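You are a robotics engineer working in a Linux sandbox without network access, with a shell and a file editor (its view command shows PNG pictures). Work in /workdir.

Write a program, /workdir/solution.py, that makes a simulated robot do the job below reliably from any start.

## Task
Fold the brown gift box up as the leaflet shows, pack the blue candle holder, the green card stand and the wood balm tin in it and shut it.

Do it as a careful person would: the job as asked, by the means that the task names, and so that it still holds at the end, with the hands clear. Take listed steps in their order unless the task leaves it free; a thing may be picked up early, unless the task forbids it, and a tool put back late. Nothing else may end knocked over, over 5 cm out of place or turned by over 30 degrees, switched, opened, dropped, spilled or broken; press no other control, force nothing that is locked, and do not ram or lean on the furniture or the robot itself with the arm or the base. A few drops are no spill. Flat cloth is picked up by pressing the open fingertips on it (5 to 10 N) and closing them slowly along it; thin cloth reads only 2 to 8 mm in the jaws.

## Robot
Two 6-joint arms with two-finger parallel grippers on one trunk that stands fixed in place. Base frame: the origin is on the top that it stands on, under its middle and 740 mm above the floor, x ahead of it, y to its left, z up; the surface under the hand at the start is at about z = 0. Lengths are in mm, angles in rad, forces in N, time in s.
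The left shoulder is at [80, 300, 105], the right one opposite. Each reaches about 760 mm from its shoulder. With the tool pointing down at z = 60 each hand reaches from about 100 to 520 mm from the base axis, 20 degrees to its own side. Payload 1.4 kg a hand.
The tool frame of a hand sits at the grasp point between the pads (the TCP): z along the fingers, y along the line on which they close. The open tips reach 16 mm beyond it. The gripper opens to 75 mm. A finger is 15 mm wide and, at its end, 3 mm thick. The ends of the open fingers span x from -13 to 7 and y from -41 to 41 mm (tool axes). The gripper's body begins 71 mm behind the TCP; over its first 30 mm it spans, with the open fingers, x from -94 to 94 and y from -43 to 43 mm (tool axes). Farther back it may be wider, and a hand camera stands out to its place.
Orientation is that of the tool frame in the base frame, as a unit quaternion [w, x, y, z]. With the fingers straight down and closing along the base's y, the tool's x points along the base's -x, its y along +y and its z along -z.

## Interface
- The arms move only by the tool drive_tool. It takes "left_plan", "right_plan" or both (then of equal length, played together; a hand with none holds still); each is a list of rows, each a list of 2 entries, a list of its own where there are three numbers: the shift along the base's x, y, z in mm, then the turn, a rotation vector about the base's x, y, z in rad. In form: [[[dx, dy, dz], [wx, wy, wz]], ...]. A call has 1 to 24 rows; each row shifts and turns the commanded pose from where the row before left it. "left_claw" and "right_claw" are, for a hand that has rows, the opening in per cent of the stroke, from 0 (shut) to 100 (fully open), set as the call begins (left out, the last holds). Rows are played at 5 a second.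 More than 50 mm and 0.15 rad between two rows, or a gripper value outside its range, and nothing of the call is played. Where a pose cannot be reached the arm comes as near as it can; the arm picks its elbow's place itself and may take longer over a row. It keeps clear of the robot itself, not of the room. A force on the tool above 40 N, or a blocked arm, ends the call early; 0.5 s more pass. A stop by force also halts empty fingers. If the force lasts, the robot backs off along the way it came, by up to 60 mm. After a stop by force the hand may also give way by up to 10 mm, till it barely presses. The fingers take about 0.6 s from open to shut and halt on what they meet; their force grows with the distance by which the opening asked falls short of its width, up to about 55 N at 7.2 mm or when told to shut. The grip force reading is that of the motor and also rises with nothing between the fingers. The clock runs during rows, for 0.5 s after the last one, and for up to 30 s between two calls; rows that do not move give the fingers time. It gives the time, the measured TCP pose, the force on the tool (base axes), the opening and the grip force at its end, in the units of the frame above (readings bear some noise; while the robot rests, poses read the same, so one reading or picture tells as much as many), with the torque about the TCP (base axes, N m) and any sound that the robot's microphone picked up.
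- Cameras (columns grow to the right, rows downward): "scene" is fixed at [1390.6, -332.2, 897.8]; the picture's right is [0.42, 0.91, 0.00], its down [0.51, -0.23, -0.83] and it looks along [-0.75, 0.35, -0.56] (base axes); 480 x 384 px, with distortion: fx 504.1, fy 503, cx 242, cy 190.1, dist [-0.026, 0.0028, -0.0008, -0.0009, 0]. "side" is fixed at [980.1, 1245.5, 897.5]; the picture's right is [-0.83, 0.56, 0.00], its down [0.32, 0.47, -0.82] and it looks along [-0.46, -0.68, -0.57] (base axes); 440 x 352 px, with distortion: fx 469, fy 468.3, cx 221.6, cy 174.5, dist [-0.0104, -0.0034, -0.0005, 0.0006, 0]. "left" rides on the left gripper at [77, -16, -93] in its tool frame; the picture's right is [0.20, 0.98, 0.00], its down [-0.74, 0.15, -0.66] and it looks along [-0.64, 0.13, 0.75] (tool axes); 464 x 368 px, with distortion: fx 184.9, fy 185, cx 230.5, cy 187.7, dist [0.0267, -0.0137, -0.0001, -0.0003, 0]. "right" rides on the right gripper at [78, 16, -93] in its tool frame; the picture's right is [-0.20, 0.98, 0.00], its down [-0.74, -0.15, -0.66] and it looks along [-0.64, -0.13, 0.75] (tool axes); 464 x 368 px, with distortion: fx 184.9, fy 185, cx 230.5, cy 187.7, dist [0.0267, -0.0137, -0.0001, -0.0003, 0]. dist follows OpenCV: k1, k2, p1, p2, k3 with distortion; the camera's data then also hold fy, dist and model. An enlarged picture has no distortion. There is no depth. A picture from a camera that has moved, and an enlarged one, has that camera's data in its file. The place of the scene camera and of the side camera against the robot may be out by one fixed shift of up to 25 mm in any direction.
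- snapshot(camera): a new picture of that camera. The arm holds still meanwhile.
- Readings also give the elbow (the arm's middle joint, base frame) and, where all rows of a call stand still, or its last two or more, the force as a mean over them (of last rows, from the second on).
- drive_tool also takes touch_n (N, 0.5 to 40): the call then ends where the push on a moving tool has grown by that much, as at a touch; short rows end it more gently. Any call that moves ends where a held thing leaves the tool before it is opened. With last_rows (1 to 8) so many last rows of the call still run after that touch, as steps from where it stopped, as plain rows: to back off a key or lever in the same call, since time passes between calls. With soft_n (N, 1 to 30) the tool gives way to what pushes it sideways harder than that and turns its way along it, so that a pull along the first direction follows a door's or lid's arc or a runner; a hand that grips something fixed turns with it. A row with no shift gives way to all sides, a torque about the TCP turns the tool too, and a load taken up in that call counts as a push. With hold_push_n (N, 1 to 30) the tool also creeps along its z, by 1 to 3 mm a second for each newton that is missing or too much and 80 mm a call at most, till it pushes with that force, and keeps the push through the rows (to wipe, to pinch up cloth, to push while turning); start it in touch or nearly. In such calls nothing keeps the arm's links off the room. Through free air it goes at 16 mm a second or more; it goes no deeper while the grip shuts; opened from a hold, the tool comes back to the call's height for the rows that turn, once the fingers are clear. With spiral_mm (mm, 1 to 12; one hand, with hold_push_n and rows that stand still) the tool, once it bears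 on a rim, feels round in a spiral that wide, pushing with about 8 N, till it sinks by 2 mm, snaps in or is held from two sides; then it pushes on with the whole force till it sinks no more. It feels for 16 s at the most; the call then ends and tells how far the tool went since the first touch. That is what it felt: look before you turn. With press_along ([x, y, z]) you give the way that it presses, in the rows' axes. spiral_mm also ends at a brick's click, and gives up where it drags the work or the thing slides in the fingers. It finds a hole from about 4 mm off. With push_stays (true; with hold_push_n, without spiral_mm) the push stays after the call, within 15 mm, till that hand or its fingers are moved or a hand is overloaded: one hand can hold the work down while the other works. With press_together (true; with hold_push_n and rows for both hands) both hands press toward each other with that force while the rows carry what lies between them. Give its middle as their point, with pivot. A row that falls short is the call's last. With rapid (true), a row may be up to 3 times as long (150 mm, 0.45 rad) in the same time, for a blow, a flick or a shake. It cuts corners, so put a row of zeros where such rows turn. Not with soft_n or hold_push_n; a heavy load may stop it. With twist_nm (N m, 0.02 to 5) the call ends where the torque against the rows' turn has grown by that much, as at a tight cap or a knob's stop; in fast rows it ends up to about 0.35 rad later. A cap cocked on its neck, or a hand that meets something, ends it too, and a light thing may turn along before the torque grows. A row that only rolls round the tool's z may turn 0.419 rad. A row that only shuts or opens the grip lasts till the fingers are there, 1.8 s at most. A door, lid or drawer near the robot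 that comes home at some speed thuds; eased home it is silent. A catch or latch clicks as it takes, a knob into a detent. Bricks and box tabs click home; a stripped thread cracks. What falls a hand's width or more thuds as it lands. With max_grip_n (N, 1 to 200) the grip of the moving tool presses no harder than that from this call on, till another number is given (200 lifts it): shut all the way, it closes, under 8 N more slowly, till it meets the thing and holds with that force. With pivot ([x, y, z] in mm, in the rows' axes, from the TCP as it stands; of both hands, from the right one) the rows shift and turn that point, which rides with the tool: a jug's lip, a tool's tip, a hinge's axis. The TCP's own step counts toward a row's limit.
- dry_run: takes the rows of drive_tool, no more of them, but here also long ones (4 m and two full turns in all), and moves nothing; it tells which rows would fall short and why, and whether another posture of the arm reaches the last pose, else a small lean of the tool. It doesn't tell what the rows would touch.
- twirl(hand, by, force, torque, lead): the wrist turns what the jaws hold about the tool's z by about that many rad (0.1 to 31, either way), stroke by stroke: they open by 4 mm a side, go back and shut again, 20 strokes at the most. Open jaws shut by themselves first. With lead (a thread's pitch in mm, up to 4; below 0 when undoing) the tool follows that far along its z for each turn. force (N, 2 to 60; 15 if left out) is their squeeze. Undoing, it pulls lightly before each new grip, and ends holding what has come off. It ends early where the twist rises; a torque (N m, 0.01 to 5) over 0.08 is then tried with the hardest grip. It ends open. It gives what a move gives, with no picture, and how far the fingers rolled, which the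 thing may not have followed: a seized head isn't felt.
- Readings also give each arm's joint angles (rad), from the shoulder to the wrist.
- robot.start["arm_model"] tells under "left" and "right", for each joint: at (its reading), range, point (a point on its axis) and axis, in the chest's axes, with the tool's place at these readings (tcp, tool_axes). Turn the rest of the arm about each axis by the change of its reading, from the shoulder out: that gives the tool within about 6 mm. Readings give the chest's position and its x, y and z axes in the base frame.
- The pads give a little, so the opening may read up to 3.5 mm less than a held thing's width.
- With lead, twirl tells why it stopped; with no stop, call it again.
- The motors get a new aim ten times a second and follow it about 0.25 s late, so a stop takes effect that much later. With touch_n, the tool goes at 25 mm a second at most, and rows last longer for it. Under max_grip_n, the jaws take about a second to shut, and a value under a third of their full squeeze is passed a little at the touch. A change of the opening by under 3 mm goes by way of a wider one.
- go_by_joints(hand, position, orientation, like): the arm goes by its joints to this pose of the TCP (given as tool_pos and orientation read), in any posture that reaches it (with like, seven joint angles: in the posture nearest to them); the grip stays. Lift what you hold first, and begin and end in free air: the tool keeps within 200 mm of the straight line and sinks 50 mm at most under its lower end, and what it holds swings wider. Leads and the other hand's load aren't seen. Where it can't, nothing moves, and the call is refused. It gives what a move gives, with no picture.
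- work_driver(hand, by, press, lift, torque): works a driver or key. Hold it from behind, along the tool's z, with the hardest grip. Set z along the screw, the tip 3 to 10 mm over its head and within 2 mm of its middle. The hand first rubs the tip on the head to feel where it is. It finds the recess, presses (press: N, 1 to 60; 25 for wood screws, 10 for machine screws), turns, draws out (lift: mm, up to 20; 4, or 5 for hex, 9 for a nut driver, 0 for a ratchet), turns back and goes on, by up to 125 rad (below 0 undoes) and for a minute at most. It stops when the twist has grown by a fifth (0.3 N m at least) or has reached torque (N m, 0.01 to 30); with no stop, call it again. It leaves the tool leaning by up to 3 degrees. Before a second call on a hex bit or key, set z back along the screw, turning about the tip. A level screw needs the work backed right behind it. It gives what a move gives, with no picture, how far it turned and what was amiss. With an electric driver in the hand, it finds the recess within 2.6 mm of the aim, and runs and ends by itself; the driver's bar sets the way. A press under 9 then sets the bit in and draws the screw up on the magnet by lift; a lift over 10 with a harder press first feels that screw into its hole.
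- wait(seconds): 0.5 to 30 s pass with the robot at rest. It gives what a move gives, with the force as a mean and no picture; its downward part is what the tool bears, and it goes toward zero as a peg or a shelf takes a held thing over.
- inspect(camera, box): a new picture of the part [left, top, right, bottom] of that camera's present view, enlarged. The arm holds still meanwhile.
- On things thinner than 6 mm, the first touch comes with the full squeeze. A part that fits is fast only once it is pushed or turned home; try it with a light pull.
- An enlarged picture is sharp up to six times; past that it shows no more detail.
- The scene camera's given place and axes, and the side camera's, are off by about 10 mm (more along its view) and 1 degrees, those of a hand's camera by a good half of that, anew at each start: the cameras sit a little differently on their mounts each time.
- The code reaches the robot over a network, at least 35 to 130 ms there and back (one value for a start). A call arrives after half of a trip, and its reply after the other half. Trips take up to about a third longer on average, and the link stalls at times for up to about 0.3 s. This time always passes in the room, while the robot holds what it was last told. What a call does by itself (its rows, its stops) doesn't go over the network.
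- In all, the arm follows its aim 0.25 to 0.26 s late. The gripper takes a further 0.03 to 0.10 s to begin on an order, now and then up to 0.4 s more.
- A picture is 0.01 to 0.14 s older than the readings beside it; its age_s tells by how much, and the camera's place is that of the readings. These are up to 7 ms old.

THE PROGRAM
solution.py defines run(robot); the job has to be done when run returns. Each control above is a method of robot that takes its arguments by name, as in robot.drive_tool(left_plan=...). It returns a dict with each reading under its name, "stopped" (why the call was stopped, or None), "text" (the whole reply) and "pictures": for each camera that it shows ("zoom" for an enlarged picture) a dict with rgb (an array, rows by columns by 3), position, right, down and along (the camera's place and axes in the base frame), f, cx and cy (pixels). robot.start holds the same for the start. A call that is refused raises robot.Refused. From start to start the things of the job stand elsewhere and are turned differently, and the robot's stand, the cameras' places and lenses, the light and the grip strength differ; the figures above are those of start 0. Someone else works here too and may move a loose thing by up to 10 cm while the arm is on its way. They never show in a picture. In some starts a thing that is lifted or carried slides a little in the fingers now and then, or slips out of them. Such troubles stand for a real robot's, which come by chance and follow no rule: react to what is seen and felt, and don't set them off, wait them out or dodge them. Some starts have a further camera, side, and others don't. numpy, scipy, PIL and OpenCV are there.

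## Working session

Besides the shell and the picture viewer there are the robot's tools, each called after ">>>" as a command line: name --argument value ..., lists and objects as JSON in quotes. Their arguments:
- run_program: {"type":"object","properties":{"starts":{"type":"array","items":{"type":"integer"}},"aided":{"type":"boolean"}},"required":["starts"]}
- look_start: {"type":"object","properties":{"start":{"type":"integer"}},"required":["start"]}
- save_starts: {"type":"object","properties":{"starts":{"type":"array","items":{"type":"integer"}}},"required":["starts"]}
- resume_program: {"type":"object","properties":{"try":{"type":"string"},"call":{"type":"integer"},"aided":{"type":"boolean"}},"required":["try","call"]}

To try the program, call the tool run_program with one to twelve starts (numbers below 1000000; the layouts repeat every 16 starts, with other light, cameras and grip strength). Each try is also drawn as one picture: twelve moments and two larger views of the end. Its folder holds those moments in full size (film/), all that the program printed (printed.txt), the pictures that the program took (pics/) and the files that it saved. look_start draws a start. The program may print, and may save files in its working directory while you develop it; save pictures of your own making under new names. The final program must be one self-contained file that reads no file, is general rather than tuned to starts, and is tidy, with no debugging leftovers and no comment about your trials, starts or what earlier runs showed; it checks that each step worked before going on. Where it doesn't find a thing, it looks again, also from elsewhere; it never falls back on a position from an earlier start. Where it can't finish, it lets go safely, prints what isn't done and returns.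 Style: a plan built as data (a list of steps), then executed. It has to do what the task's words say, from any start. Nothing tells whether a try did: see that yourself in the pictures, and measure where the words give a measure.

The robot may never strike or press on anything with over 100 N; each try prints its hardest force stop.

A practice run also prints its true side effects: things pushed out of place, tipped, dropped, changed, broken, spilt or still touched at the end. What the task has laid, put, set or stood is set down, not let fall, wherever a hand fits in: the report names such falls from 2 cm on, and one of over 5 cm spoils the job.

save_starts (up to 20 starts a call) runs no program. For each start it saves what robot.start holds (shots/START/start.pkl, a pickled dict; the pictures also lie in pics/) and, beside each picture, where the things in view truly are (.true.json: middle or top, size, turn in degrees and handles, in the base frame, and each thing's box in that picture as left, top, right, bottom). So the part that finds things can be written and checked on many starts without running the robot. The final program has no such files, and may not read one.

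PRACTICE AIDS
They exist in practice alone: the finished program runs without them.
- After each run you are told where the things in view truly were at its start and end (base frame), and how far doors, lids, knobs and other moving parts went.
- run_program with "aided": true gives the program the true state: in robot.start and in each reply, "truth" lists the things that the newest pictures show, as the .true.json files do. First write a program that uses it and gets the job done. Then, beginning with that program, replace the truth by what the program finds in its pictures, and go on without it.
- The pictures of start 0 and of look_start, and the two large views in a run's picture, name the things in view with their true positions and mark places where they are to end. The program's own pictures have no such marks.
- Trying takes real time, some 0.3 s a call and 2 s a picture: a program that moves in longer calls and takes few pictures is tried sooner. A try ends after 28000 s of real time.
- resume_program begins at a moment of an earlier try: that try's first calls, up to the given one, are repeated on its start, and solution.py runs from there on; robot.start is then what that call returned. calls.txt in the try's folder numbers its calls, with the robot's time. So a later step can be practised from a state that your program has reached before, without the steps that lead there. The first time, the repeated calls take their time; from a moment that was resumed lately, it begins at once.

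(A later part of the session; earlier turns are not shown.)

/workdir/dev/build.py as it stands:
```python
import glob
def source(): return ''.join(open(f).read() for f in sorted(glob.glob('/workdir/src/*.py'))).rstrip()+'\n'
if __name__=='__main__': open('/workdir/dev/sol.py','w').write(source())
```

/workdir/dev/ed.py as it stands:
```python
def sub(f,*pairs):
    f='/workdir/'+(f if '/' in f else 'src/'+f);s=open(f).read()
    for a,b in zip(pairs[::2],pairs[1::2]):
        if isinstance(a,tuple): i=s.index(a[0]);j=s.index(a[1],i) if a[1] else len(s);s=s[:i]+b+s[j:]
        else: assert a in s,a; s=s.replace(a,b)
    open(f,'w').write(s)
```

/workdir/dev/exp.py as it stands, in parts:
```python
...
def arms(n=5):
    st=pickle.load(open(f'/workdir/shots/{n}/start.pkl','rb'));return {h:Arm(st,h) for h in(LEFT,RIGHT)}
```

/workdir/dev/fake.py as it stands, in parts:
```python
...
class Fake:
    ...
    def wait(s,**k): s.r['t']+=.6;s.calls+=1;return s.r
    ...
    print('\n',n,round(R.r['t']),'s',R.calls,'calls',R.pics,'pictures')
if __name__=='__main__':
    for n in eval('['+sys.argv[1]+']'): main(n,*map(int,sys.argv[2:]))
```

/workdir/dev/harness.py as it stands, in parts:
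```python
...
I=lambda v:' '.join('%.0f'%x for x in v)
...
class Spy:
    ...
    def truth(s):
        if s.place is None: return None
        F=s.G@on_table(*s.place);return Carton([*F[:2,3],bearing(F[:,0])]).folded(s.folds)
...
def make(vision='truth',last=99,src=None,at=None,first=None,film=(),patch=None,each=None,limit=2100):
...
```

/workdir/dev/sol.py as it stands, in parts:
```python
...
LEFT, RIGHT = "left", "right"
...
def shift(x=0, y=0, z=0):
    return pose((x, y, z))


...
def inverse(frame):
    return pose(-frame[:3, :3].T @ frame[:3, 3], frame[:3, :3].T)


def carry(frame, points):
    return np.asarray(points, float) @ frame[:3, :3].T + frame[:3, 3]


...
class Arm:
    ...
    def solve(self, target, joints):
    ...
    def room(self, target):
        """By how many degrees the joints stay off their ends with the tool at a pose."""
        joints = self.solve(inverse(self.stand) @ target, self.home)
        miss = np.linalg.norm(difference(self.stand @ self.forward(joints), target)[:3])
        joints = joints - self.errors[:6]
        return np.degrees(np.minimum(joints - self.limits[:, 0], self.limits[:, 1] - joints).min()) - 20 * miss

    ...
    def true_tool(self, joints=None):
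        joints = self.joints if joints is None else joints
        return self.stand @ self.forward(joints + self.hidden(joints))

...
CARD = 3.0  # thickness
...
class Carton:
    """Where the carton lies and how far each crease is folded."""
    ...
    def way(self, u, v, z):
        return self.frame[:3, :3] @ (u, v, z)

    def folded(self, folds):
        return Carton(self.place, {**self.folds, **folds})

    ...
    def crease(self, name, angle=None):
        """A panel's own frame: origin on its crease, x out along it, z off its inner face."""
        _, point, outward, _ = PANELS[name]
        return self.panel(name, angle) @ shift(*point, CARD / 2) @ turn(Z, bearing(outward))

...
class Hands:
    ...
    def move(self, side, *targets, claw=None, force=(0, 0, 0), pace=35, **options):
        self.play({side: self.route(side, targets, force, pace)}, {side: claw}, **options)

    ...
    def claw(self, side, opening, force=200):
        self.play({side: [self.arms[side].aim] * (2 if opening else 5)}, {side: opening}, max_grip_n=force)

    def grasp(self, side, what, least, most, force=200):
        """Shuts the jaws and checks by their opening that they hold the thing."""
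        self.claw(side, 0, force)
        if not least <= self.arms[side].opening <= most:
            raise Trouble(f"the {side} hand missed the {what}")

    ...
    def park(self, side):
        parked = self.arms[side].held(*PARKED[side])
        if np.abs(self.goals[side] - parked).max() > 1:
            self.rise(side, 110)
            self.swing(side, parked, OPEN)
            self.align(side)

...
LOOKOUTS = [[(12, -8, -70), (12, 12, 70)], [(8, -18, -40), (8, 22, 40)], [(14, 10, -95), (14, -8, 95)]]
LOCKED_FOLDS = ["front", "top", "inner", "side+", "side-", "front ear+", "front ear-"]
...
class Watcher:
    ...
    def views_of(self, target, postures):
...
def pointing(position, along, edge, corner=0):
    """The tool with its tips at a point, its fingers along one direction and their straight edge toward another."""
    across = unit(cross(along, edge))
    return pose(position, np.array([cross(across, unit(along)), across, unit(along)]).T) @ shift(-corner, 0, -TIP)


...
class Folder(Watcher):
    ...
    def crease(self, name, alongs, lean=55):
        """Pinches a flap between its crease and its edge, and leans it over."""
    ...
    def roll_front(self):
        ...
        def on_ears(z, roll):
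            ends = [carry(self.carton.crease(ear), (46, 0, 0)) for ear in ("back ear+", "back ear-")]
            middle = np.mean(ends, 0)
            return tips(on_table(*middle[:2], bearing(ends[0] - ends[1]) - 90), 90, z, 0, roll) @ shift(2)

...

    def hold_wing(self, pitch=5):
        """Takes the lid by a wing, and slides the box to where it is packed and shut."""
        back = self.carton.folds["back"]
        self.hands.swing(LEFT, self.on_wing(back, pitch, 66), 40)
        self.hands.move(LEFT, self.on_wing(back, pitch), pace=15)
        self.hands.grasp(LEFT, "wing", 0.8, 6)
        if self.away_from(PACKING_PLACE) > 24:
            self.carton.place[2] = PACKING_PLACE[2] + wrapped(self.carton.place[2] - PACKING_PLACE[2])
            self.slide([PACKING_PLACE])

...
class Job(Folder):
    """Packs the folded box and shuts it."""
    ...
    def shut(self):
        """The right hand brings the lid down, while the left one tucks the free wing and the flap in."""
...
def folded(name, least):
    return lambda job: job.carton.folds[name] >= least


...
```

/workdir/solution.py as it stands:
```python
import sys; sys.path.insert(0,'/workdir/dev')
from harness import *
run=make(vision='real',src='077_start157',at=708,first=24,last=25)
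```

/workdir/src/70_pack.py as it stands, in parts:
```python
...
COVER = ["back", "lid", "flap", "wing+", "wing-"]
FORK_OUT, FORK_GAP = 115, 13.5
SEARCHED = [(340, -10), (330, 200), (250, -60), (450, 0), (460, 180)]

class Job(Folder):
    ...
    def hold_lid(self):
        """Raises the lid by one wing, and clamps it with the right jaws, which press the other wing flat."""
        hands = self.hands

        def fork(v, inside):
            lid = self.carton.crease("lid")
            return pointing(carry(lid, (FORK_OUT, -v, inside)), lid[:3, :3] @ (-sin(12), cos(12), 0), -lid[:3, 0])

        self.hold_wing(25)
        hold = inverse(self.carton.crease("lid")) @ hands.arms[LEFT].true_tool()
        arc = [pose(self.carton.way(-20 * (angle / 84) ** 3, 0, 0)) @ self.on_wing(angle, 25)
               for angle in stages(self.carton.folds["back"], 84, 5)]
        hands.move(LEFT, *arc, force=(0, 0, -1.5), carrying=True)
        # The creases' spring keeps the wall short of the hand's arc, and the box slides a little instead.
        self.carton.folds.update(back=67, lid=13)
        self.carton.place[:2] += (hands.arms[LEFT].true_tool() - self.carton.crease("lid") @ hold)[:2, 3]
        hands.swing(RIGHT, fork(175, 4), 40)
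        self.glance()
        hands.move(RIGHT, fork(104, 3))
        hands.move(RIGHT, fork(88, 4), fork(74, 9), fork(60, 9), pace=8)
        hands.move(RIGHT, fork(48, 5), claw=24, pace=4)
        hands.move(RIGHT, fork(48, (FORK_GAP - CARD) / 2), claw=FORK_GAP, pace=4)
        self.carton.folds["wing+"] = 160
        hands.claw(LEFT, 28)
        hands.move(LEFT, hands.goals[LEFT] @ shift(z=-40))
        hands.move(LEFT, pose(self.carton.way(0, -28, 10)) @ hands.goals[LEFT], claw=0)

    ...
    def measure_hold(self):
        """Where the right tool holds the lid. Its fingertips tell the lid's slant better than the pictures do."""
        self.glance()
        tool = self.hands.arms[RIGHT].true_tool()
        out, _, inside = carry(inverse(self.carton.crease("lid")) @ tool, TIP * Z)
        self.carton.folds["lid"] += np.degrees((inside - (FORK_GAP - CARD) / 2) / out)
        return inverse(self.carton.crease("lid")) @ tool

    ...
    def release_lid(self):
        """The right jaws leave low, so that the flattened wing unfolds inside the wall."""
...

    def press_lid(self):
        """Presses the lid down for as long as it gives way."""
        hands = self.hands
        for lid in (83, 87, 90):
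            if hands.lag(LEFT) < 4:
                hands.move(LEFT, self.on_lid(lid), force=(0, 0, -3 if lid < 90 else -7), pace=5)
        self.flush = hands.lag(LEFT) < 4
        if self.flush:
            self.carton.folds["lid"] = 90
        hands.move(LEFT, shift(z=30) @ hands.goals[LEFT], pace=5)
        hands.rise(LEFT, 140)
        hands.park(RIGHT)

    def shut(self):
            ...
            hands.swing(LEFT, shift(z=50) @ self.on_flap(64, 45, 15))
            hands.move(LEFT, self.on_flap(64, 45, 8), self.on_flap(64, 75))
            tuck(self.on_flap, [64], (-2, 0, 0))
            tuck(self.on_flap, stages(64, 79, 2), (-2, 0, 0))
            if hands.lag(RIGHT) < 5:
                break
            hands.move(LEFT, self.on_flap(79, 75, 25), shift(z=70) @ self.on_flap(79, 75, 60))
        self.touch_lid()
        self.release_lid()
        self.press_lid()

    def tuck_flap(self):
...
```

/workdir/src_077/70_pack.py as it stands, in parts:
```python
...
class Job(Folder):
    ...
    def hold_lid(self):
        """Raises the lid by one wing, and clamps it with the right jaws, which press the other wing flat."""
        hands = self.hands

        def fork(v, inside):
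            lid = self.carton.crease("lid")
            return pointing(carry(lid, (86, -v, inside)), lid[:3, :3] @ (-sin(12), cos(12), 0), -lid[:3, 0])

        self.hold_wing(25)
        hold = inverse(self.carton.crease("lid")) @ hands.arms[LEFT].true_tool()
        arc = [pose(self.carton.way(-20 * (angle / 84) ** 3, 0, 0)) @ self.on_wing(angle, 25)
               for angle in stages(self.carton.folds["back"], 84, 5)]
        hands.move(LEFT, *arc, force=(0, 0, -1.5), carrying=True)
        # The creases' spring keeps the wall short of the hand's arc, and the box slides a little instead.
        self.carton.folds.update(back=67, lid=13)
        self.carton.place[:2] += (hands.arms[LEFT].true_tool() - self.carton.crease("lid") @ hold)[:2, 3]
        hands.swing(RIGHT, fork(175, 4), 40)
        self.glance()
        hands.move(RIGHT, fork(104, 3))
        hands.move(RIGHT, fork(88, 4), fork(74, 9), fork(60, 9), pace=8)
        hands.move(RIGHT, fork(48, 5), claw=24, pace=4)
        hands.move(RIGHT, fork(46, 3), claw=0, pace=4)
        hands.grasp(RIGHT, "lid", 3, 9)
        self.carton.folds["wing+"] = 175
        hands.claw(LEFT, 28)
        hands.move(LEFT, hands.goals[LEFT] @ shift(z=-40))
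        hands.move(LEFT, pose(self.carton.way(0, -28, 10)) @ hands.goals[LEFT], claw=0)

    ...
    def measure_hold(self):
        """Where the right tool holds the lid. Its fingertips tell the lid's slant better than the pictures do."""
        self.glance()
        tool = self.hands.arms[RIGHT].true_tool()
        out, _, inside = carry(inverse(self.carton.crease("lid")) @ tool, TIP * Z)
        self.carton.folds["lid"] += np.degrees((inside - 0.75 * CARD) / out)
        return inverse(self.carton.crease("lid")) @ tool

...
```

>>> resume_program --try "077_start157" --call 708 --aided true

```text
start 157: the program ran to its end; ended at 1225 s after 79 calls; force stops 0; side effects: none; picture: runs/080_start157/film.png
truly, at the start (base frame, mm): brown gift box middle [448.0, 233.0, 2.0], turned 83.0 degrees; blue candle holder middle [328.0, -23.0, 14.0], turned 86.0 degrees; brown gift box inside top [446.0, 233.0, 3.0], turned 83.0 degrees; green card stand middle [413.0, -29.0, 14.0], turned 86.0 degrees; wood balm tin middle [498.0, -34.0, 14.0], turned 86.0 degrees; folded green t-shirt middle [455.0, -245.0, 31.0], turned 91.0 degrees; folded green t-shirt middle [445.0, -249.0, 10.0], turned 89.0 degrees; brown gift box right back ear middle [356.0, 355.0, 2.0], turned to 0.0 degrees (shut 90.0, open 0.0); brown gift box back wall middle [342.0, 245.0, 2.0], turned to -0.0 degrees (shut 90.0, open 0.0); brown gift box right side middle [461.0, 343.0, 2.0], turned to 0.0 degrees (shut 90.0, open 0.0); brown gift box right lid wing middle [251.0, 357.0, 2.0], turned to 0.0 degrees (shut 90.0, open 0.0); brown gift box lid middle [242.0, 256.0, 2.0], turned to 0.0 degrees (shut 90.0, open 0.0); brown gift box right front ear middle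 [567.0, 330.0, 2.0], turned to -0.0 degrees (shut 90.0, open 0.0); brown gift box front wall middle [554.0, 220.0, 2.0], turned to -0.0 degrees (shut 90.0, open 0.0); brown gift box left back ear middle [330.0, 134.0, 2.0], turned to 0.0 degrees (shut 90.0, open 0.0); brown gift box left side middle [435.0, 122.0, 2.0], turned to 0.0 degrees (shut 90.0, open 0.0)
truly, at the end (base frame, mm): brown gift box middle [323.0, 224.0, 2.0], turned -97.0 degrees; blue candle holder middle [291.0, 192.0, 13.0], turned 110.0 degrees; brown gift box inside top [325.0, 224.0, 3.0], turned -97.0 degrees; green card stand middle [325.0, 261.0, 13.0], turned 174.0 degrees; wood balm tin middle [359.0, 187.0, 13.0], turned 125.0 degrees; folded green t-shirt middle [455.0, -245.0, 31.0], turned 91.0 degrees; blue t-shirt middle [208.0, -283.0, 31.0], its own corners (two of the hem, then the upper outer ends) [[285.0, -276.0, 1.0], [213.0, -286.0, 1.0], [157.0, -182.0, 1.0], [262.0, -358.0, 1.0]], the middle of its top edge [123.0, -259.0, 5.0], 20% lying open; folded green t-shirt middle [445.0, -249.0, 10.0], turned 89.0 degrees; brown gift box left side middle [333.0, 310.0, 26.0], turned to 89.2 degrees (shut 90.0, open 0.0); brown gift box left lid wing middle [335.0, 306.0, 31.0], turned to 87.7 degrees (shut 90.0, open 0.0); brown gift box left back ear middle [407.0, 274.0, 26.0], turned to 91.7 degrees (shut 90.0, open 0.0); brown gift box lid middle [328.0, 224.0, 50.0], turned to 90.1 degrees (shut 90.0, open 0.0); brown gift box back wall middle [404.0, 214.0, 26.0], turned to 90.5 degrees (shut 90.0, open 0.0); grey order tray middle [413.0, -29.0, 6.0], turned 86.0 degrees; brown gift box wall top middle [245.0, 234.0, 51.0], turned to 89.2 degrees (shut 90.0, open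 0.0); brown gift box lid flap middle [252.0, 233.0, 29.0], turned to 90.2 degrees (shut 90.0, open 0.0)
truly, parts that move: brown gift box right back ear turns from 90 (shut) to 0 (open) degrees: 0 at the start, 0 to 90.1 on the way, 90 at the end; brown gift box back wall turns from 90 (shut) to 0 (open) degrees: -0 at the start, -0 to 90.5 on the way, 90.5 at the end; brown gift box right side turns from 90 (shut) to 0 (open) degrees: 0 at the start, 0 to 89.6 on the way, 89.2 at the end; brown gift box right lid wing turns from 90 (shut) to 0 (open) degrees: 0 at the start, 0 to 154.8 on the way, 91.2 at the end; brown gift box lid turns from 90 (shut) to 0 (open) degrees: 0 at the start, -0.6 to 90.1 on the way, 90.1 at the end; brown gift box right front ear turns from 90 (shut) to 0 (open) degrees: -0 at the start, -0 to -0 on the way, -0 at the end; brown gift box front wall turns from 90 (shut) to 0 (open) degrees: -0 at the start, -0 to 89.4 on the way, 89.4 at the end; brown gift box left back ear turns from 90 (shut) to 0 (open) degrees: 0 at the start, 0 to 91.8 on the way, 91.7 at the end
```

```bash
cd /workdir; cut -c1-200 runs/080_start157/out.txt; ./t 080_start157 725 765 | cut -d' ' -f1,4-
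```

```text
  !! 727 shut:1500 hold_lid:1420 stopped in row 4 (right hand): the held thing left the tool; the commanded pose is now the measured one
  !! 729 shut:1500 hold_lid:1421 stopped in row 1 (right hand): the held thing left the tool; the commanded pose is now the measured one
  glance 738 0.67 274  ERR -1 -1 0 {'w-': 9}
24 bring the lid down, wi n777 t1212 c6 | 323 224 173 back=90 flap=90 lid=90 w+=91 w-=88 ERR -3 1 -1 {'flap': -19, 'w+': 10, 'w-': 15}
DONE
real 193 cpu 6
725 :1418 R 2 -0 2 F 4 2 0 o40 | 318 217 -173 
726 :1419 R 0 2 -0 F 3 6 0 o40 | 316 225 -175 w+=122 w-=77
727 :1420 R 4 8 0 F -3 -1 2 o24 | 317 225 -173 w+=133 stopped in row 4 (right hand): the held thing left the tool; the commanded pose is now the 
728 :1420 L 2 -5 -5 F -3 -3 1 o2 R 4 3 -1 F 4 5 -1 o24 | 317 225 -172 w+=138
729 :1421 R 1 3 -1 F 0 1 0 o16 | 317 226 -172 w+=150 stopped in row 1 (right hand): the held thing left the tool; the commanded pose is now the m
730 :1421 L 2 -5 -5 F 1 -4 0 o2 R 0 2 -1 F 0 4 1 o14 | 316 227 -173 w+=154
731 :1423 L 3 0 -6 F 1 1 0 o28 | 314 228 -173 lid=13 w-=71
732 :1424 L -0 2 1 F 0 1 -1 o28 | 312 228 -173 
733 :1425 L 0 2 0 F 1 1 -2 o0 | 312 228 -173 
734 L 0 2 1 F 1 1 0 o0 | 312 228 -173 
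739 R -1 -1 1 F -3 -2 1 o14 | 311 229 -173 back=90 lid=23
744 L 1 2 0 F -1 -2 0 o0 | 311 229 -173 
745 :1497 L 1 0 -1 F -2 -5 0 o0 R 1 -3 2 F -2 0 1 o14 | 308 232 -175 w-=114
746 :1497 L 2 1 -0 F -1 -1 1 o0 R 0 -2 4 F -1 1 2 o14 | 312 229 -178 lid=50 w-=108
747 L 2 0 -1 F 1 1 -2 o0 | 312 229 -178 w-=86
748 R 1 -2 2 F -1 -1 1 o14 | 313 229 -178 lid=63
753 L 2 2 0 F -1 2 0 o0 | 313 229 -178 
754 L -0 -1 3 F 1 1 2 o0 | 313 229 -178 flap=81
755 :1497 L 2 -3 2 F 3 -0 2 o0 R 2 -1 -2 F 0 2 2 o14 | 320 228 176 flap=111 lid=65
756 :1497 L 2 -1 1 F 1 0 -0 o0 R 2 -1 2 F -2 -1 2 o14 | 324 225 173 flap=104 lid=77
757 :1456 L 1 2 0 F 1 -0 -1 o0 | 323 225 173 flap=97
758 :1457 L 2 2 1 F -1 0 2 o0 | 323 225 173 
759 :1464 R 0 0 -5 F -2 -4 -2 o32 | 323 225 173 lid=79 w+=144
760 :1466 R 1 -2 -3 F -0 -2 -0 o32 | 323 224 173 w+=120
761 :1466 R 0 -0 -4 F -1 -1 -2 o32 | 323 224 173 w+=91
762 :1467 R -0 -1 -7 F -0 -1 -2 o32 | 323 224 173 
763 :1474 L 2 2 -0 F -0 1 2 o0 | 323 224 173 flap=95 lid=83
764 :1474 L 2 1 -1 F -0 -0 2 o0 | 323 224 173 lid=86
765 :1474 L 5 3 -3 F -1 1 3 o0 | 323 224 173 flap=90 lid=90
```

```bash
cd /workdir; cat dev/body.py; cat > dev/fake4.py <<'E'
import fake,sys,io,contextlib
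from fake import *
def go(patch=None,place=(312,232,-174),show=('gap','room','reach','EXC')):
    R=Fake(4);R.step=24
    class J(Job):
        def picture(s,h): s.hands.wait()
        def glance(s): pass
    if patch: patch(J)
    j=R.job=J(R);j.hands.grasp=lambda h,*a:j.hands.claw(h,0)
    o=io.StringIO()
    with contextlib.redirect_stdout(o):
        j.hands.park(RIGHT);j.hands.park(LEFT)
        j.carton=Carton(np.add(place,(-10,0,0))).folded({**dict.fromkeys(LOCKED_FOLDS+['back ear+','back ear-'],90),'back':22,'wing+':70,'wing-':70,'flap':70})
        try: j.views_of((330,218,40),LOOKOUTS[0]);j.shut()
        except Exception as e: print('EXC',e)
    print('\n'.join(l[3:130] for l in o.getvalue().split('\n') if any(k in l for k in show) and 'hold_wing' not in l))
if __name__=='__main__': go(show=sys.argv[1:] or ('gap','room','reach','EXC'))
E
cd dev; python3 - <<'E'
from fake4 import *
for v,edge in((0,(0,-1,0)),(30,(0,1,0)),(40,(0,1,0)),(35,(-.5,1,0))):
    def patch(J):
        def on_flap(self, lid, fold=114, off=0):
            flap = self.carton.folded({"back": 90, "lid": lid}).crease("flap", fold)
            return pointing(carry(flap, (np.interp(lid, (72, 79), (29, 22)), -v, -CARD / 2 - off)),self.carton.way(-0.45, 0, -1), self.carton.way(*edge)) @ shift(y=-3*edge[1])
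        def on_lid(self, lid, off=0):
            return pointing(carry(self.carton.folded({"back": 90}).crease("lid", lid), (120, 25, -CARD / 2 - off)),self.carton.way(-0.2, 0, -1), self.carton.way(*edge))
        J.on_flap=on_flap;J.on_lid=on_lid
    print('==',v,edge);go(patch)
E
```

```text
from sol import *
def balls(arm,joints=None):
    T,P,A=arm.chain(arm.joints if joints is None else joints);t=lambda *p:carry(T,p);s=-1 if arm.side==LEFT else 1;o=[]
    def seg(n,a,b,r): o.extend((*(a+(b-a)*k),r,n) for k in np.linspace(0,1,int(np.linalg.norm(b-a)/12)+2))
    up=cross(unit(P[3]-P[2]),A[2])
    seg(0,P[0],P[1],42);seg(1,P[1],P[2],36);seg(2,P[2]+50*up,P[3],34);seg(3,P[3],t(0,0,-167),34);seg(4,t(0,0,-167),P[4],33);seg(5,t(0,0,-167),t(0,0,-95),31)
    for y in(-25,25): seg(6,t(-76,y,-88),t(40,y,-88),18)
    seg(7,t(20,0,-115),t(100,20*s,-118),9);seg(7,t(99,20*s,-118),t(100,20*s,-118),20)
    for y in(-1,1):
        for x in(0,-40,-80): seg(8,t(-2,y*arm.opening/2,11),t(x,y*arm.opening/2,-60),6)
    return np.array(o)
PART='base upper fore wrist motor column body stalk finger'.split()
def gap(a,b):
    d=np.linalg.norm(a[:,None,:3]-b[:,:3],axis=2)-a[:,None,3]-b[:,3];i,j=np.unravel_index(d.argmin(),d.shape);return d.min(),PART[int(a[i,4])],PART[int(b[j,4])]
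def leaflet(a):
    n=np.array([cos(28)*cos(7),-cos(28)*sin(7),sin(28)]);q=a[:,:3]-(228,410,0)
    d=np.linalg.norm(np.maximum(0,np.c_[q@n,-(q@(sin(7),cos(7),0)),q[:,2]-270]),axis=1)-a[:,3];return d.min(),PART[int(a[d.argmin(),4])]
== 0 (0, -1, 0)
shut:1518 gap 23 finger finger
shut:1519 tuck:1497 gap 15 finger finger
shut:1520 tuck:1497 gap 16 finger finger
shut:1524 touch_lid:1456 gap 27 finger finger
shut:1525 release_lid:1464 gap 31 finger finger
shut:1525 release_lid:1467 right room 3 z 81 [-85.  55. -80.]
== 30 (0, 1, 0)
 the left hand does not reach there
== 40 (0, 1, 0)
 the left hand does not reach there
== 35 (-0.5, 1, 0)
 the left hand does not reach there
```

```bash
cd /workdir/dev; python3 - <<'E'
from fake4 import *
j=Job(Fake(4));a=j.hands.arms[LEFT];j.carton=Carton((312,232,-174));print(np.degrees(a.limits).round().tolist())
for v,edge in((0,(0,-1,0)),(30,(0,1,0))):
  for lid,fold,off,z in((64,45,15,50),(64,114,0,0),(79,114,0,0)):
    flap = j.carton.folded({"back": 90, "lid": lid}).crease("flap", fold)
    T=shift(z=z)@pointing(carry(flap, (29, -v, -CARD / 2 - off)),j.carton.way(-0.45, 0, -1), j.carton.way(*edge))
    print(v,T[:3,3].round(),T[:3,0].round(1),np.degrees(a.solve(T,a.home)).round(),round(a.room(T)))
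E
```

```text
[[-148.0, 173.0], [-88.0, 118.0], [2.0, 175.0], [-88.0, 88.0], [2.0, 178.0], [-118.0, 118.0]]
0 [218. 222. 188.] [-0.1  1.   0. ] [ 54. -27. 114.  80. 111. -33.] 8
0 [249. 225. 103.] [-0.1  1.   0. ] [ 45. -26. 133.  57. 109. -42.] 31
0 [244. 225.  66.] [-0.1  1.   0. ] [ 46. -25. 141.  48. 109. -40.] 33
30 [222. 192. 188.] [ 0.1 -1.   0. ] [ 39. -38. 119.  81. 107. 132.] -14
30 [252. 196. 103.] [ 0.1 -1.   0. ] [ 30. -37. 139.  58. 104. 123.] -5
30 [247. 195.  66.] [ 0.1 -1.   0. ] [ 31. -38. 148.  51. 104. 124.] -6
```

```bash
cd /workdir; cp src/70_pack.py dev/old/70_pack_partial_clamp.py; python3 - <<'E'
import sys; sys.path.insert(0,'dev')
from ed import sub
sub('70_pack.py','(FORK_OUT, -v, inside)','(86, -v, inside)','FORK_OUT, FORK_GAP = 115, 13.5\n','',
'''        hands.move(RIGHT, fork(48, (FORK_GAP - CARD) / 2), claw=FORK_GAP, pace=4)
        self.carton.folds["wing+"] = 160''','''        hands.move(RIGHT, fork(46, 3), claw=0, pace=4)
        hands.grasp(RIGHT, "lid", 3, 9)
        self.carton.folds["wing+"] = 175''','inside - (FORK_GAP - CARD) / 2','inside - 0.75 * CARD',
'''    def press_lid(self):''','''    def square_wing(self):
        """The wing unfolds not quite to the wall; the right fingertips draw it there by its front edge."""
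        def at(out, v):
            lid = self.carton.folded({"back": 90}).crease("lid", 79)
            return pointing(carry(lid, (out, -v, 16)), self.carton.way(0, -1, -0.25), self.carton.way(-1, 0, 0), 5)

        self.hands.move(RIGHT, at(147, 125), claw=0)
        self.glance()
        self.hands.move(RIGHT, at(147, 95))
        self.hands.move(RIGHT, at(147, 69), pace=4)
        self.hands.move(RIGHT, at(135, 70), pace=4)
        self.hands.move(RIGHT, at(131, 79), pace=4)
        self.hands.move(RIGHT, at(130, 90), pace=4)
        self.hands.move(RIGHT, at(135, 125))

    def press_lid(self):''','''        self.release_lid()
''','''        self.release_lid()
        self.square_wing()
''')
E
python3 dev/build.py; cd dev; python3 fake4.py square EXC
```

```text
shut:1541 square_wing:1475 right room -135 z 68 [ -55.   41. -107.]
shut:1541 square_wing:1477 right room -138 z 68 [ -56.   45. -104.]
shut:1541 square_wing:1478 right room -139 z 68 [ -55.   48. -103.]
shut:1541 square_wing:1479 right room -139 z 66 [ -55.   47. -103.]
shut:1541 square_wing:1480 right room -138 z 65 [ -54.   45. -104.]
shut:1541 square_wing:1481 right room -137 z 65 [ -54.   44. -105.]
shut:1541 square_wing:1482 right room -135 z 66 [ -54.   40. -107.]
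```

>>> resume_program --try "077_start157" --call 708 --aided true

```text
start 157: the program ran to its end; ended at 1238 s after 89 calls; force stops 0; side effects: none; picture: runs/081_start157/film.png
truly, at the start (base frame, mm): brown gift box middle [448.0, 233.0, 2.0], turned 83.0 degrees; blue candle holder middle [328.0, -23.0, 14.0], turned 86.0 degrees; brown gift box inside top [446.0, 233.0, 3.0], turned 83.0 degrees; green card stand middle [413.0, -29.0, 14.0], turned 86.0 degrees; wood balm tin middle [498.0, -34.0, 14.0], turned 86.0 degrees; folded green t-shirt middle [455.0, -245.0, 31.0], turned 91.0 degrees; folded green t-shirt middle [445.0, -249.0, 10.0], turned 89.0 degrees; brown gift box right back ear middle [356.0, 355.0, 2.0], turned to 0.0 degrees (shut 90.0, open 0.0); brown gift box back wall middle [342.0, 245.0, 2.0], turned to -0.0 degrees (shut 90.0, open 0.0); brown gift box right side middle [461.0, 343.0, 2.0], turned to 0.0 degrees (shut 90.0, open 0.0); brown gift box right lid wing middle [251.0, 357.0, 2.0], turned to 0.0 degrees (shut 90.0, open 0.0); brown gift box lid middle [242.0, 256.0, 2.0], turned to 0.0 degrees (shut 90.0, open 0.0); brown gift box right front ear middle [567.0, 330.0, 2.0], turned to -0.0 degrees (shut 90.0, open 0.0); brown gift box front wall middle [554.0, 220.0, 2.0], turned to -0.0 degrees (shut 90.0, open 0.0); brown gift box left back ear middle [330.0, 134.0, 2.0], turned to 0.0 degrees (shut 90.0, open 0.0); brown gift box left side middle [435.0, 122.0, 2.0], turned to 0.0 degrees (shut 90.0, open 0.0)
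truly, at the end (base frame, mm): brown gift box middle [311.0, 225.0, 2.0], turned -84.0 degrees; blue candle holder middle [290.0, 187.0, 13.0], turned 122.0 degrees; brown gift box inside top [313.0, 225.0, 3.0], turned -84.0 degrees; green card stand middle [309.0, 262.0, 13.0], turned -176.0 degrees; wood balm tin middle [355.0, 196.0, 13.0], turned 137.0 degrees; folded green t-shirt middle [455.0, -245.0, 31.0], turned 91.0 degrees; blue t-shirt middle [208.0, -283.0, 31.0], its own corners (two of the hem, then the upper outer ends) [[285.0, -276.0, 1.0], [213.0, -286.0, 1.0], [157.0, -182.0, 1.0], [262.0, -358.0, 1.0]], the middle of its top edge [123.0, -259.0, 5.0], 20% lying open; folded green t-shirt middle [445.0, -249.0, 10.0], turned 89.0 degrees; brown gift box left back ear middle [383.0, 292.0, 26.0], turned to 89.7 degrees (shut 90.0, open 0.0); brown gift box left lid wing middle [305.0, 307.0, 31.0], turned to 87.8 degrees (shut 90.0, open 0.0); brown gift box left side middle [302.0, 311.0, 26.0], turned to 89.2 degrees (shut 90.0, open 0.0); brown gift box back wall middle [392.0, 233.0, 26.0], turned to 89.8 degrees (shut 90.0, open 0.0); brown gift box lid middle [316.0, 225.0, 49.0], turned to 91.0 degrees (shut 90.0, open 0.0); grey order tray middle [413.0, -29.0, 6.0], turned 86.0 degrees; brown gift box right back ear middle [395.0, 174.0, 26.0], turned to 89.6 degrees (shut 90.0, open 0.0); brown gift box wall top middle [233.0, 217.0, 51.0], turned to 89.2 degrees (shut 90.0, open 0.0)
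truly, parts that move: brown gift box right back ear turns from 90 (shut) to 0 (open) degrees: 0 at the start, 0 to 90.1 on the way, 89.6 at the end; brown gift box back wall turns from 90 (shut) to 0 (open) degrees: -0 at the start, -0 to 90.5 on the way, 89.8 at the end; brown gift box right side turns from 90 (shut) to 0 (open) degrees: 0 at the start, 0 to 89.9 on the way, 89.2 at the end; brown gift box right lid wing turns from 90 (shut) to 0 (open) degrees: 0 at the start, 0 to 172 on the way, 99.3 at the end; brown gift box lid turns from 90 (shut) to 0 (open) degrees: 0 at the start, -0.6 to 91 on the way, 91 at the end; brown gift box right front ear turns from 90 (shut) to 0 (open) degrees: -0 at the start, -0 to -0 on the way, -0 at the end; brown gift box front wall turns from 90 (shut) to 0 (open) degrees: -0 at the start, -0 to 89.4 on the way, 89.4 at the end; brown gift box left back ear turns from 90 (shut) to 0 (open) degrees: 0 at the start, 0 to 91.8 on the way, 89.7 at the end
```

```bash
cd /workdir; cut -c1-200 runs/081_start157/out.txt; ./t 081_start157 757 778 | cut -d' ' -f1,4-
```

```text
  glance 737 0.59 275  ERR -0 -1 0 {'w-': 7}
  share 787 0.58 306 
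24 bring the lid down, wi n787 t1225 c6 | 311 225 -174 back=90 be-=90 flap=89 lid=91 w+=99 w-=88
DONE
real 226 cpu 7
757 :1457 L 1 -1 -1 F -1 1 0 o0 | 310 230 -173 
758 :1464 R -0 1 -1 F -0 -1 -0 o32 | 309 230 -173 w+=158
759 :1466 R 2 -1 0 F -3 -5 -1 o32 | 310 223 -176 back=89 flap=95 lid=80 w+=149
760 :1466 R 1 -2 1 F 0 -3 0 o32 | 310 222 -176 w+=117
761 :1467 R -2 1 -3 F -0 -1 0 o32 | 310 222 -176 w+=103
762 :1475 R -2 -1 1 F -0 -1 0 o0 | 310 222 -176 
767 :1477 R -0 -0 -2 F 2 1 2 o0 | 310 222 -176 
768 :1478 R 1 1 1 F 1 3 1 o0 | 310 223 -176 
769 :1479 R 1 -0 2 F 2 2 2 o0 | 310 225 -175 flap=93 lid=82
770 :1480 R 0 0 -1 F -0 -2 -2 o0 | 311 225 -174 be-=90 w+=99
771 :1481 R -2 1 -2 F -1 -1 -2 o0 | 311 225 -174 
772 :1482 R -2 1 -2 F 1 -1 -3 o0 | 311 225 -174 
773 :1489 L 2 -2 -1 F -0 0 1 o0 | 311 225 -174 lid=85
774 :1489 L 2 -2 -1 F -0 0 2 o0 | 311 225 -174 lid=88
775 :1489 L 4 -1 -4 F 1 0 3 o0 | 311 225 -174 flap=89 lid=91
776 :1493 L -1 1 -1 F -0 -0 -1 o0 | 311 225 -174 
777 :1494 L -1 1 -2 F 1 -1 -3 o0 | 311 225 -174 
778 :1495 R -2 1 -2 F 0 -0 -3 o0 | 311 225 -174 
```

```bash
cd /workdir; cd dev; python3 - <<'E'
from fake4 import *
j=Job(Fake(4));a=j.hands.arms[RIGHT]
for place in((310,223,-176),(292,215,-179),(316,232,-172)):
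  j.carton=Carton(place);lid=j.carton.folded({"back": 90}).crease("lid", 79)
  for yaw,pitch in((0,.25),(-.35,.25),(-.35,.45)):
    q=a.home
    for v in(125,70):
        T=pointing(carry(lid, (147, -v, 16)), j.carton.way(yaw, -1, -pitch), j.carton.way(-1, 0, 0), 5)
        q=a.solve(T,np.radians([-70,30,80,-55,45,-100]));print(place,yaw,pitch,v,np.degrees(q).round(),round(a.room(T)))
E
cd ..; cat > solution.py <<'E'
import sys; sys.path.insert(0,'/workdir/dev')
from harness import *
def patch(j,g):
    def square(self):
        H=self.hands
        for k,(yaw,d,path) in enumerate([(0,18,[(146,69),(130,70),(126,79),(124,90)]),(-.35,18,[(144,72),(131,73),(126,81),(124,92)]),(.2,18,[(146,71),(131,75),(127,81),(124,92)])]):
            def at(out,v):
                lid=self.carton.folded({"back":90}).crease("lid",79)
                return pointing(carry(lid,(out,-v,d)),self.carton.way(yaw,-1,-.25),self.carton.way(-1,0,0),5)
            H.move(RIGHT,at(147,125),claw=0)
            if k:
                self.glance();H.move(RIGHT,at(118,95));H.move(RIGHT,at(118,76),pace=4);H.move(RIGHT,at(118,100),at(147,125))
            self.glance();H.move(RIGHT,at(path[0][0],95));o=f"{yaw} w{g.folds['wing+']}"
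            for i,p in enumerate(path):
                H.move(RIGHT,at(*p),pace=3)
                o+=f" | {I(carry(inverse(g.truth().crease('lid'))@H.arms[RIGHT].true_tool(),(5,0,16)))} w{g.folds['wing+']:.0f} l{g.folds['lid']:.0f} @{I(g.place)}"
                if k==0 and i==1: self.picture(RIGHT)
            H.move(RIGHT,at(135,125));g.p(o)
    Job.square_wing=square
run=make(vision='real',src='077_start157',at=708,first=24,last=25,patch=patch)
E
```

```text
(310, 223, -176) 0 0.25 125 [  54. -216.  269. -125.  -51.   78.] -140
(310, 223, -176) 0 0.25 70 [  60.   49.  105. -227.  -57.   81.] -143
(310, 223, -176) -0.35 0.25 125 [  67. -214.  267. -129.  -83.   84.] 17
(310, 223, -176) -0.35 0.25 70 [ 72.  24. 145. -65.  87. -95.] 23
(310, 223, -176) -0.35 0.45 125 [  67.    7.  153.  -47.   83. -101.] 17
(310, 223, -176) -0.35 0.45 70 [ 72.  16. 141. -44.  87. -99.] 19
(292, 215, -179) 0 0.25 125 [  60. -213.  264. -124.  -60.   82.] -144
(292, 215, -179) 0 0.25 70 [  65.   46.  110. -231.  -65.   83.] -145
(292, 215, -179) -0.35 0.25 125 [-106.  -46.  275. -153.  -87.  -94.] 15
(292, 215, -179) -0.35 0.25 70 [ 77.  23. 147. -66.  95. -93.] 22
(292, 215, -179) -0.35 0.45 125 [-106.  -44.  276. -165.  -88.  -97.] 20
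(292, 215, -179) -0.35 0.45 70 [ 77.  15. 143. -44.  95. -96.] 22
(316, 232, -172) 0 0.25 125 [  50.   46.  113. -228.  -44.   75.] -137
(316, 232, -172) 0 0.25 70 [  57.   51.  101. -223.  -50.   78.] -140
(316, 232, -172) -0.35 0.25 125 [  62. -216.  270. -130.  -73.   81.] 19
(316, 232, -172) -0.35 0.25 70 [ 68.  24. 143. -64.  79. -97.] 21
(316, 232, -172) -0.35 0.45 125 [  62.    9.  150.  -45.   75. -104.] 14
(316, 232, -172) -0.35 0.45 70 [  68.   17.  139.  -43.   80. -102.] 16
```

>>> resume_program --try "077_start157" --call 708 --aided true

```text
start 157: the program ran to its end; ended at 1281 s after 128 calls; force stops 0; side effects: none; picture: runs/082_start157/film.png
truly, at the start (base frame, mm): brown gift box middle [448.0, 233.0, 2.0], turned 83.0 degrees; blue candle holder middle [328.0, -23.0, 14.0], turned 86.0 degrees; brown gift box inside top [446.0, 233.0, 3.0], turned 83.0 degrees; green card stand middle [413.0, -29.0, 14.0], turned 86.0 degrees; wood balm tin middle [498.0, -34.0, 14.0], turned 86.0 degrees; folded green t-shirt middle [455.0, -245.0, 31.0], turned 91.0 degrees; folded green t-shirt middle [445.0, -249.0, 10.0], turned 89.0 degrees; brown gift box right back ear middle [356.0, 355.0, 2.0], turned to 0.0 degrees (shut 90.0, open 0.0); brown gift box back wall middle [342.0, 245.0, 2.0], turned to -0.0 degrees (shut 90.0, open 0.0); brown gift box right side middle [461.0, 343.0, 2.0], turned to 0.0 degrees (shut 90.0, open 0.0); brown gift box right lid wing middle [251.0, 357.0, 2.0], turned to 0.0 degrees (shut 90.0, open 0.0); brown gift box lid middle [242.0, 256.0, 2.0], turned to 0.0 degrees (shut 90.0, open 0.0); brown gift box right front ear middle [567.0, 330.0, 2.0], turned to -0.0 degrees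 (shut 90.0, open 0.0); brown gift box front wall middle [554.0, 220.0, 2.0], turned to -0.0 degrees (shut 90.0, open 0.0); brown gift box left back ear middle [330.0, 134.0, 2.0], turned to 0.0 degrees (shut 90.0, open 0.0); brown gift box left side middle [435.0, 122.0, 2.0], turned to 0.0 degrees (shut 90.0, open 0.0)
truly, at the end (base frame, mm): brown gift box middle [316.0, 234.0, 2.0], turned -82.0 degrees; blue candle holder middle [295.0, 197.0, 13.0], turned 125.0 degrees; brown gift box inside top [318.0, 235.0, 3.0], turned -82.0 degrees; green card stand middle [312.0, 270.0, 13.0], turned -172.0 degrees; wood balm tin middle [361.0, 208.0, 13.0], turned 139.0 degrees; folded green t-shirt middle [455.0, -245.0, 31.0], turned 91.0 degrees; blue t-shirt middle [208.0, -283.0, 31.0], its own corners (two of the hem, then the upper outer ends) [[285.0, -276.0, 1.0], [213.0, -286.0, 1.0], [157.0, -182.0, 1.0], [262.0, -358.0, 1.0]], the middle of its top edge [123.0, -259.0, 5.0], 20% lying open; folded green t-shirt middle [445.0, -249.0, 10.0], turned 89.0 degrees; brown gift box left back ear middle [385.0, 305.0, 26.0], turned to 89.7 degrees (shut 90.0, open 0.0); brown gift box left lid wing middle [307.0, 317.0, 31.0], turned to 87.7 degrees (shut 90.0, open 0.0); brown gift box left side middle [303.0, 320.0, 26.0], turned to 89.2 degrees (shut 90.0, open 0.0); brown gift box back wall middle [397.0, 246.0, 26.0], turned to 88.7 degrees (shut 90.0, open 0.0); brown gift box lid middle [322.0, 235.0, 50.0], turned to 91.7 degrees (shut 90.0, open 0.0); grey order tray middle [413.0, -29.0, 6.0], turned 86.0 degrees; brown gift box right back ear middle [402.0, 187.0, 26.0], turned to 89.6 degrees (shut 90.0, open 0.0); brown gift box wall top middle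 [238.0, 223.0, 51.0], turned to 89.2 degrees (shut 90.0, open 0.0)
truly, parts that move: brown gift box right back ear turns from 90 (shut) to 0 (open) degrees: 0 at the start, 0 to 90.1 on the way, 89.6 at the end; brown gift box back wall turns from 90 (shut) to 0 (open) degrees: -0 at the start, -0 to 90.5 on the way, 88.7 at the end; brown gift box right side turns from 90 (shut) to 0 (open) degrees: 0 at the start, 0 to 89.9 on the way, 89.2 at the end; brown gift box right lid wing turns from 90 (shut) to 0 (open) degrees: 0 at the start, 0 to 172 on the way, 100 at the end; brown gift box lid turns from 90 (shut) to 0 (open) degrees: 0 at the start, -0.6 to 91.7 on the way, 91.7 at the end; brown gift box right front ear turns from 90 (shut) to 0 (open) degrees: -0 at the start, -0 to -0 on the way, -0 at the end; brown gift box front wall turns from 90 (shut) to 0 (open) degrees: -0 at the start, -0 to 89.4 on the way, 89.4 at the end; brown gift box left back ear turns from 90 (shut) to 0 (open) degrees: 0 at the start, 0 to 91.8 on the way, 89.7 at the end
```

```bash
cd /workdir; cut -c1-220 runs/082_start157/out.txt; ls runs/082_start157/pics/*right.png | tail -8 | xargs -n1 basename | tr '\n' ' '
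```

```text
  !! 727 shut:1515 hold_lid:1419 stopped in row 4 (right hand): the held thing left the tool; the commanded pose is now the measured one
  glance 752 0.69 343  ERR -4 -1 -0 {}
0 w103.4 | 150 -73 18 w103 l80 @309 226 -178 | 138 -75 14 w103 l82 @310 229 -177 | 136 -83 17 w98 l82 @311 229 -176 | 132 -95 20 w98 l82 @311 229 -176
  glance 780 0.58 310  ERR -3 -5 -0 {'w+': 8}
  glance 787 0.62 313  ERR -2 -4 0 {}
-0.35 w103.4 | 149 -75 11 w103 l82 @311 231 -176 | 138 -76 14 w103 l82 @312 232 -175 | 135 -83 18 w102 l82 @313 232 -174 | 132 -95 18 w102 l82 @313 232 -174
0.2 w103.2 | 149 -73 14 w103 l82 @313 233 -174 | 139 -76 15 w103 l82 @314 234 -173 | 138 -81 15 w100 l82 @316 234 -172 | 133 -92 16 w100 l82 @316 234 -172
24 bring the lid down, wi n826 t1266 c9 | 316 234 -172 back=89 be-=90 flap=88 lid=92 w+=100 w-=88 ERR -2 1 0 {'flap': -16, 'w-': 15}
DONE
real 260 cpu 9
801_right.png 811_right.png 826_right.png 831_right.png 839_right.png 846_right.png 857_right.png 865_right.png 
```

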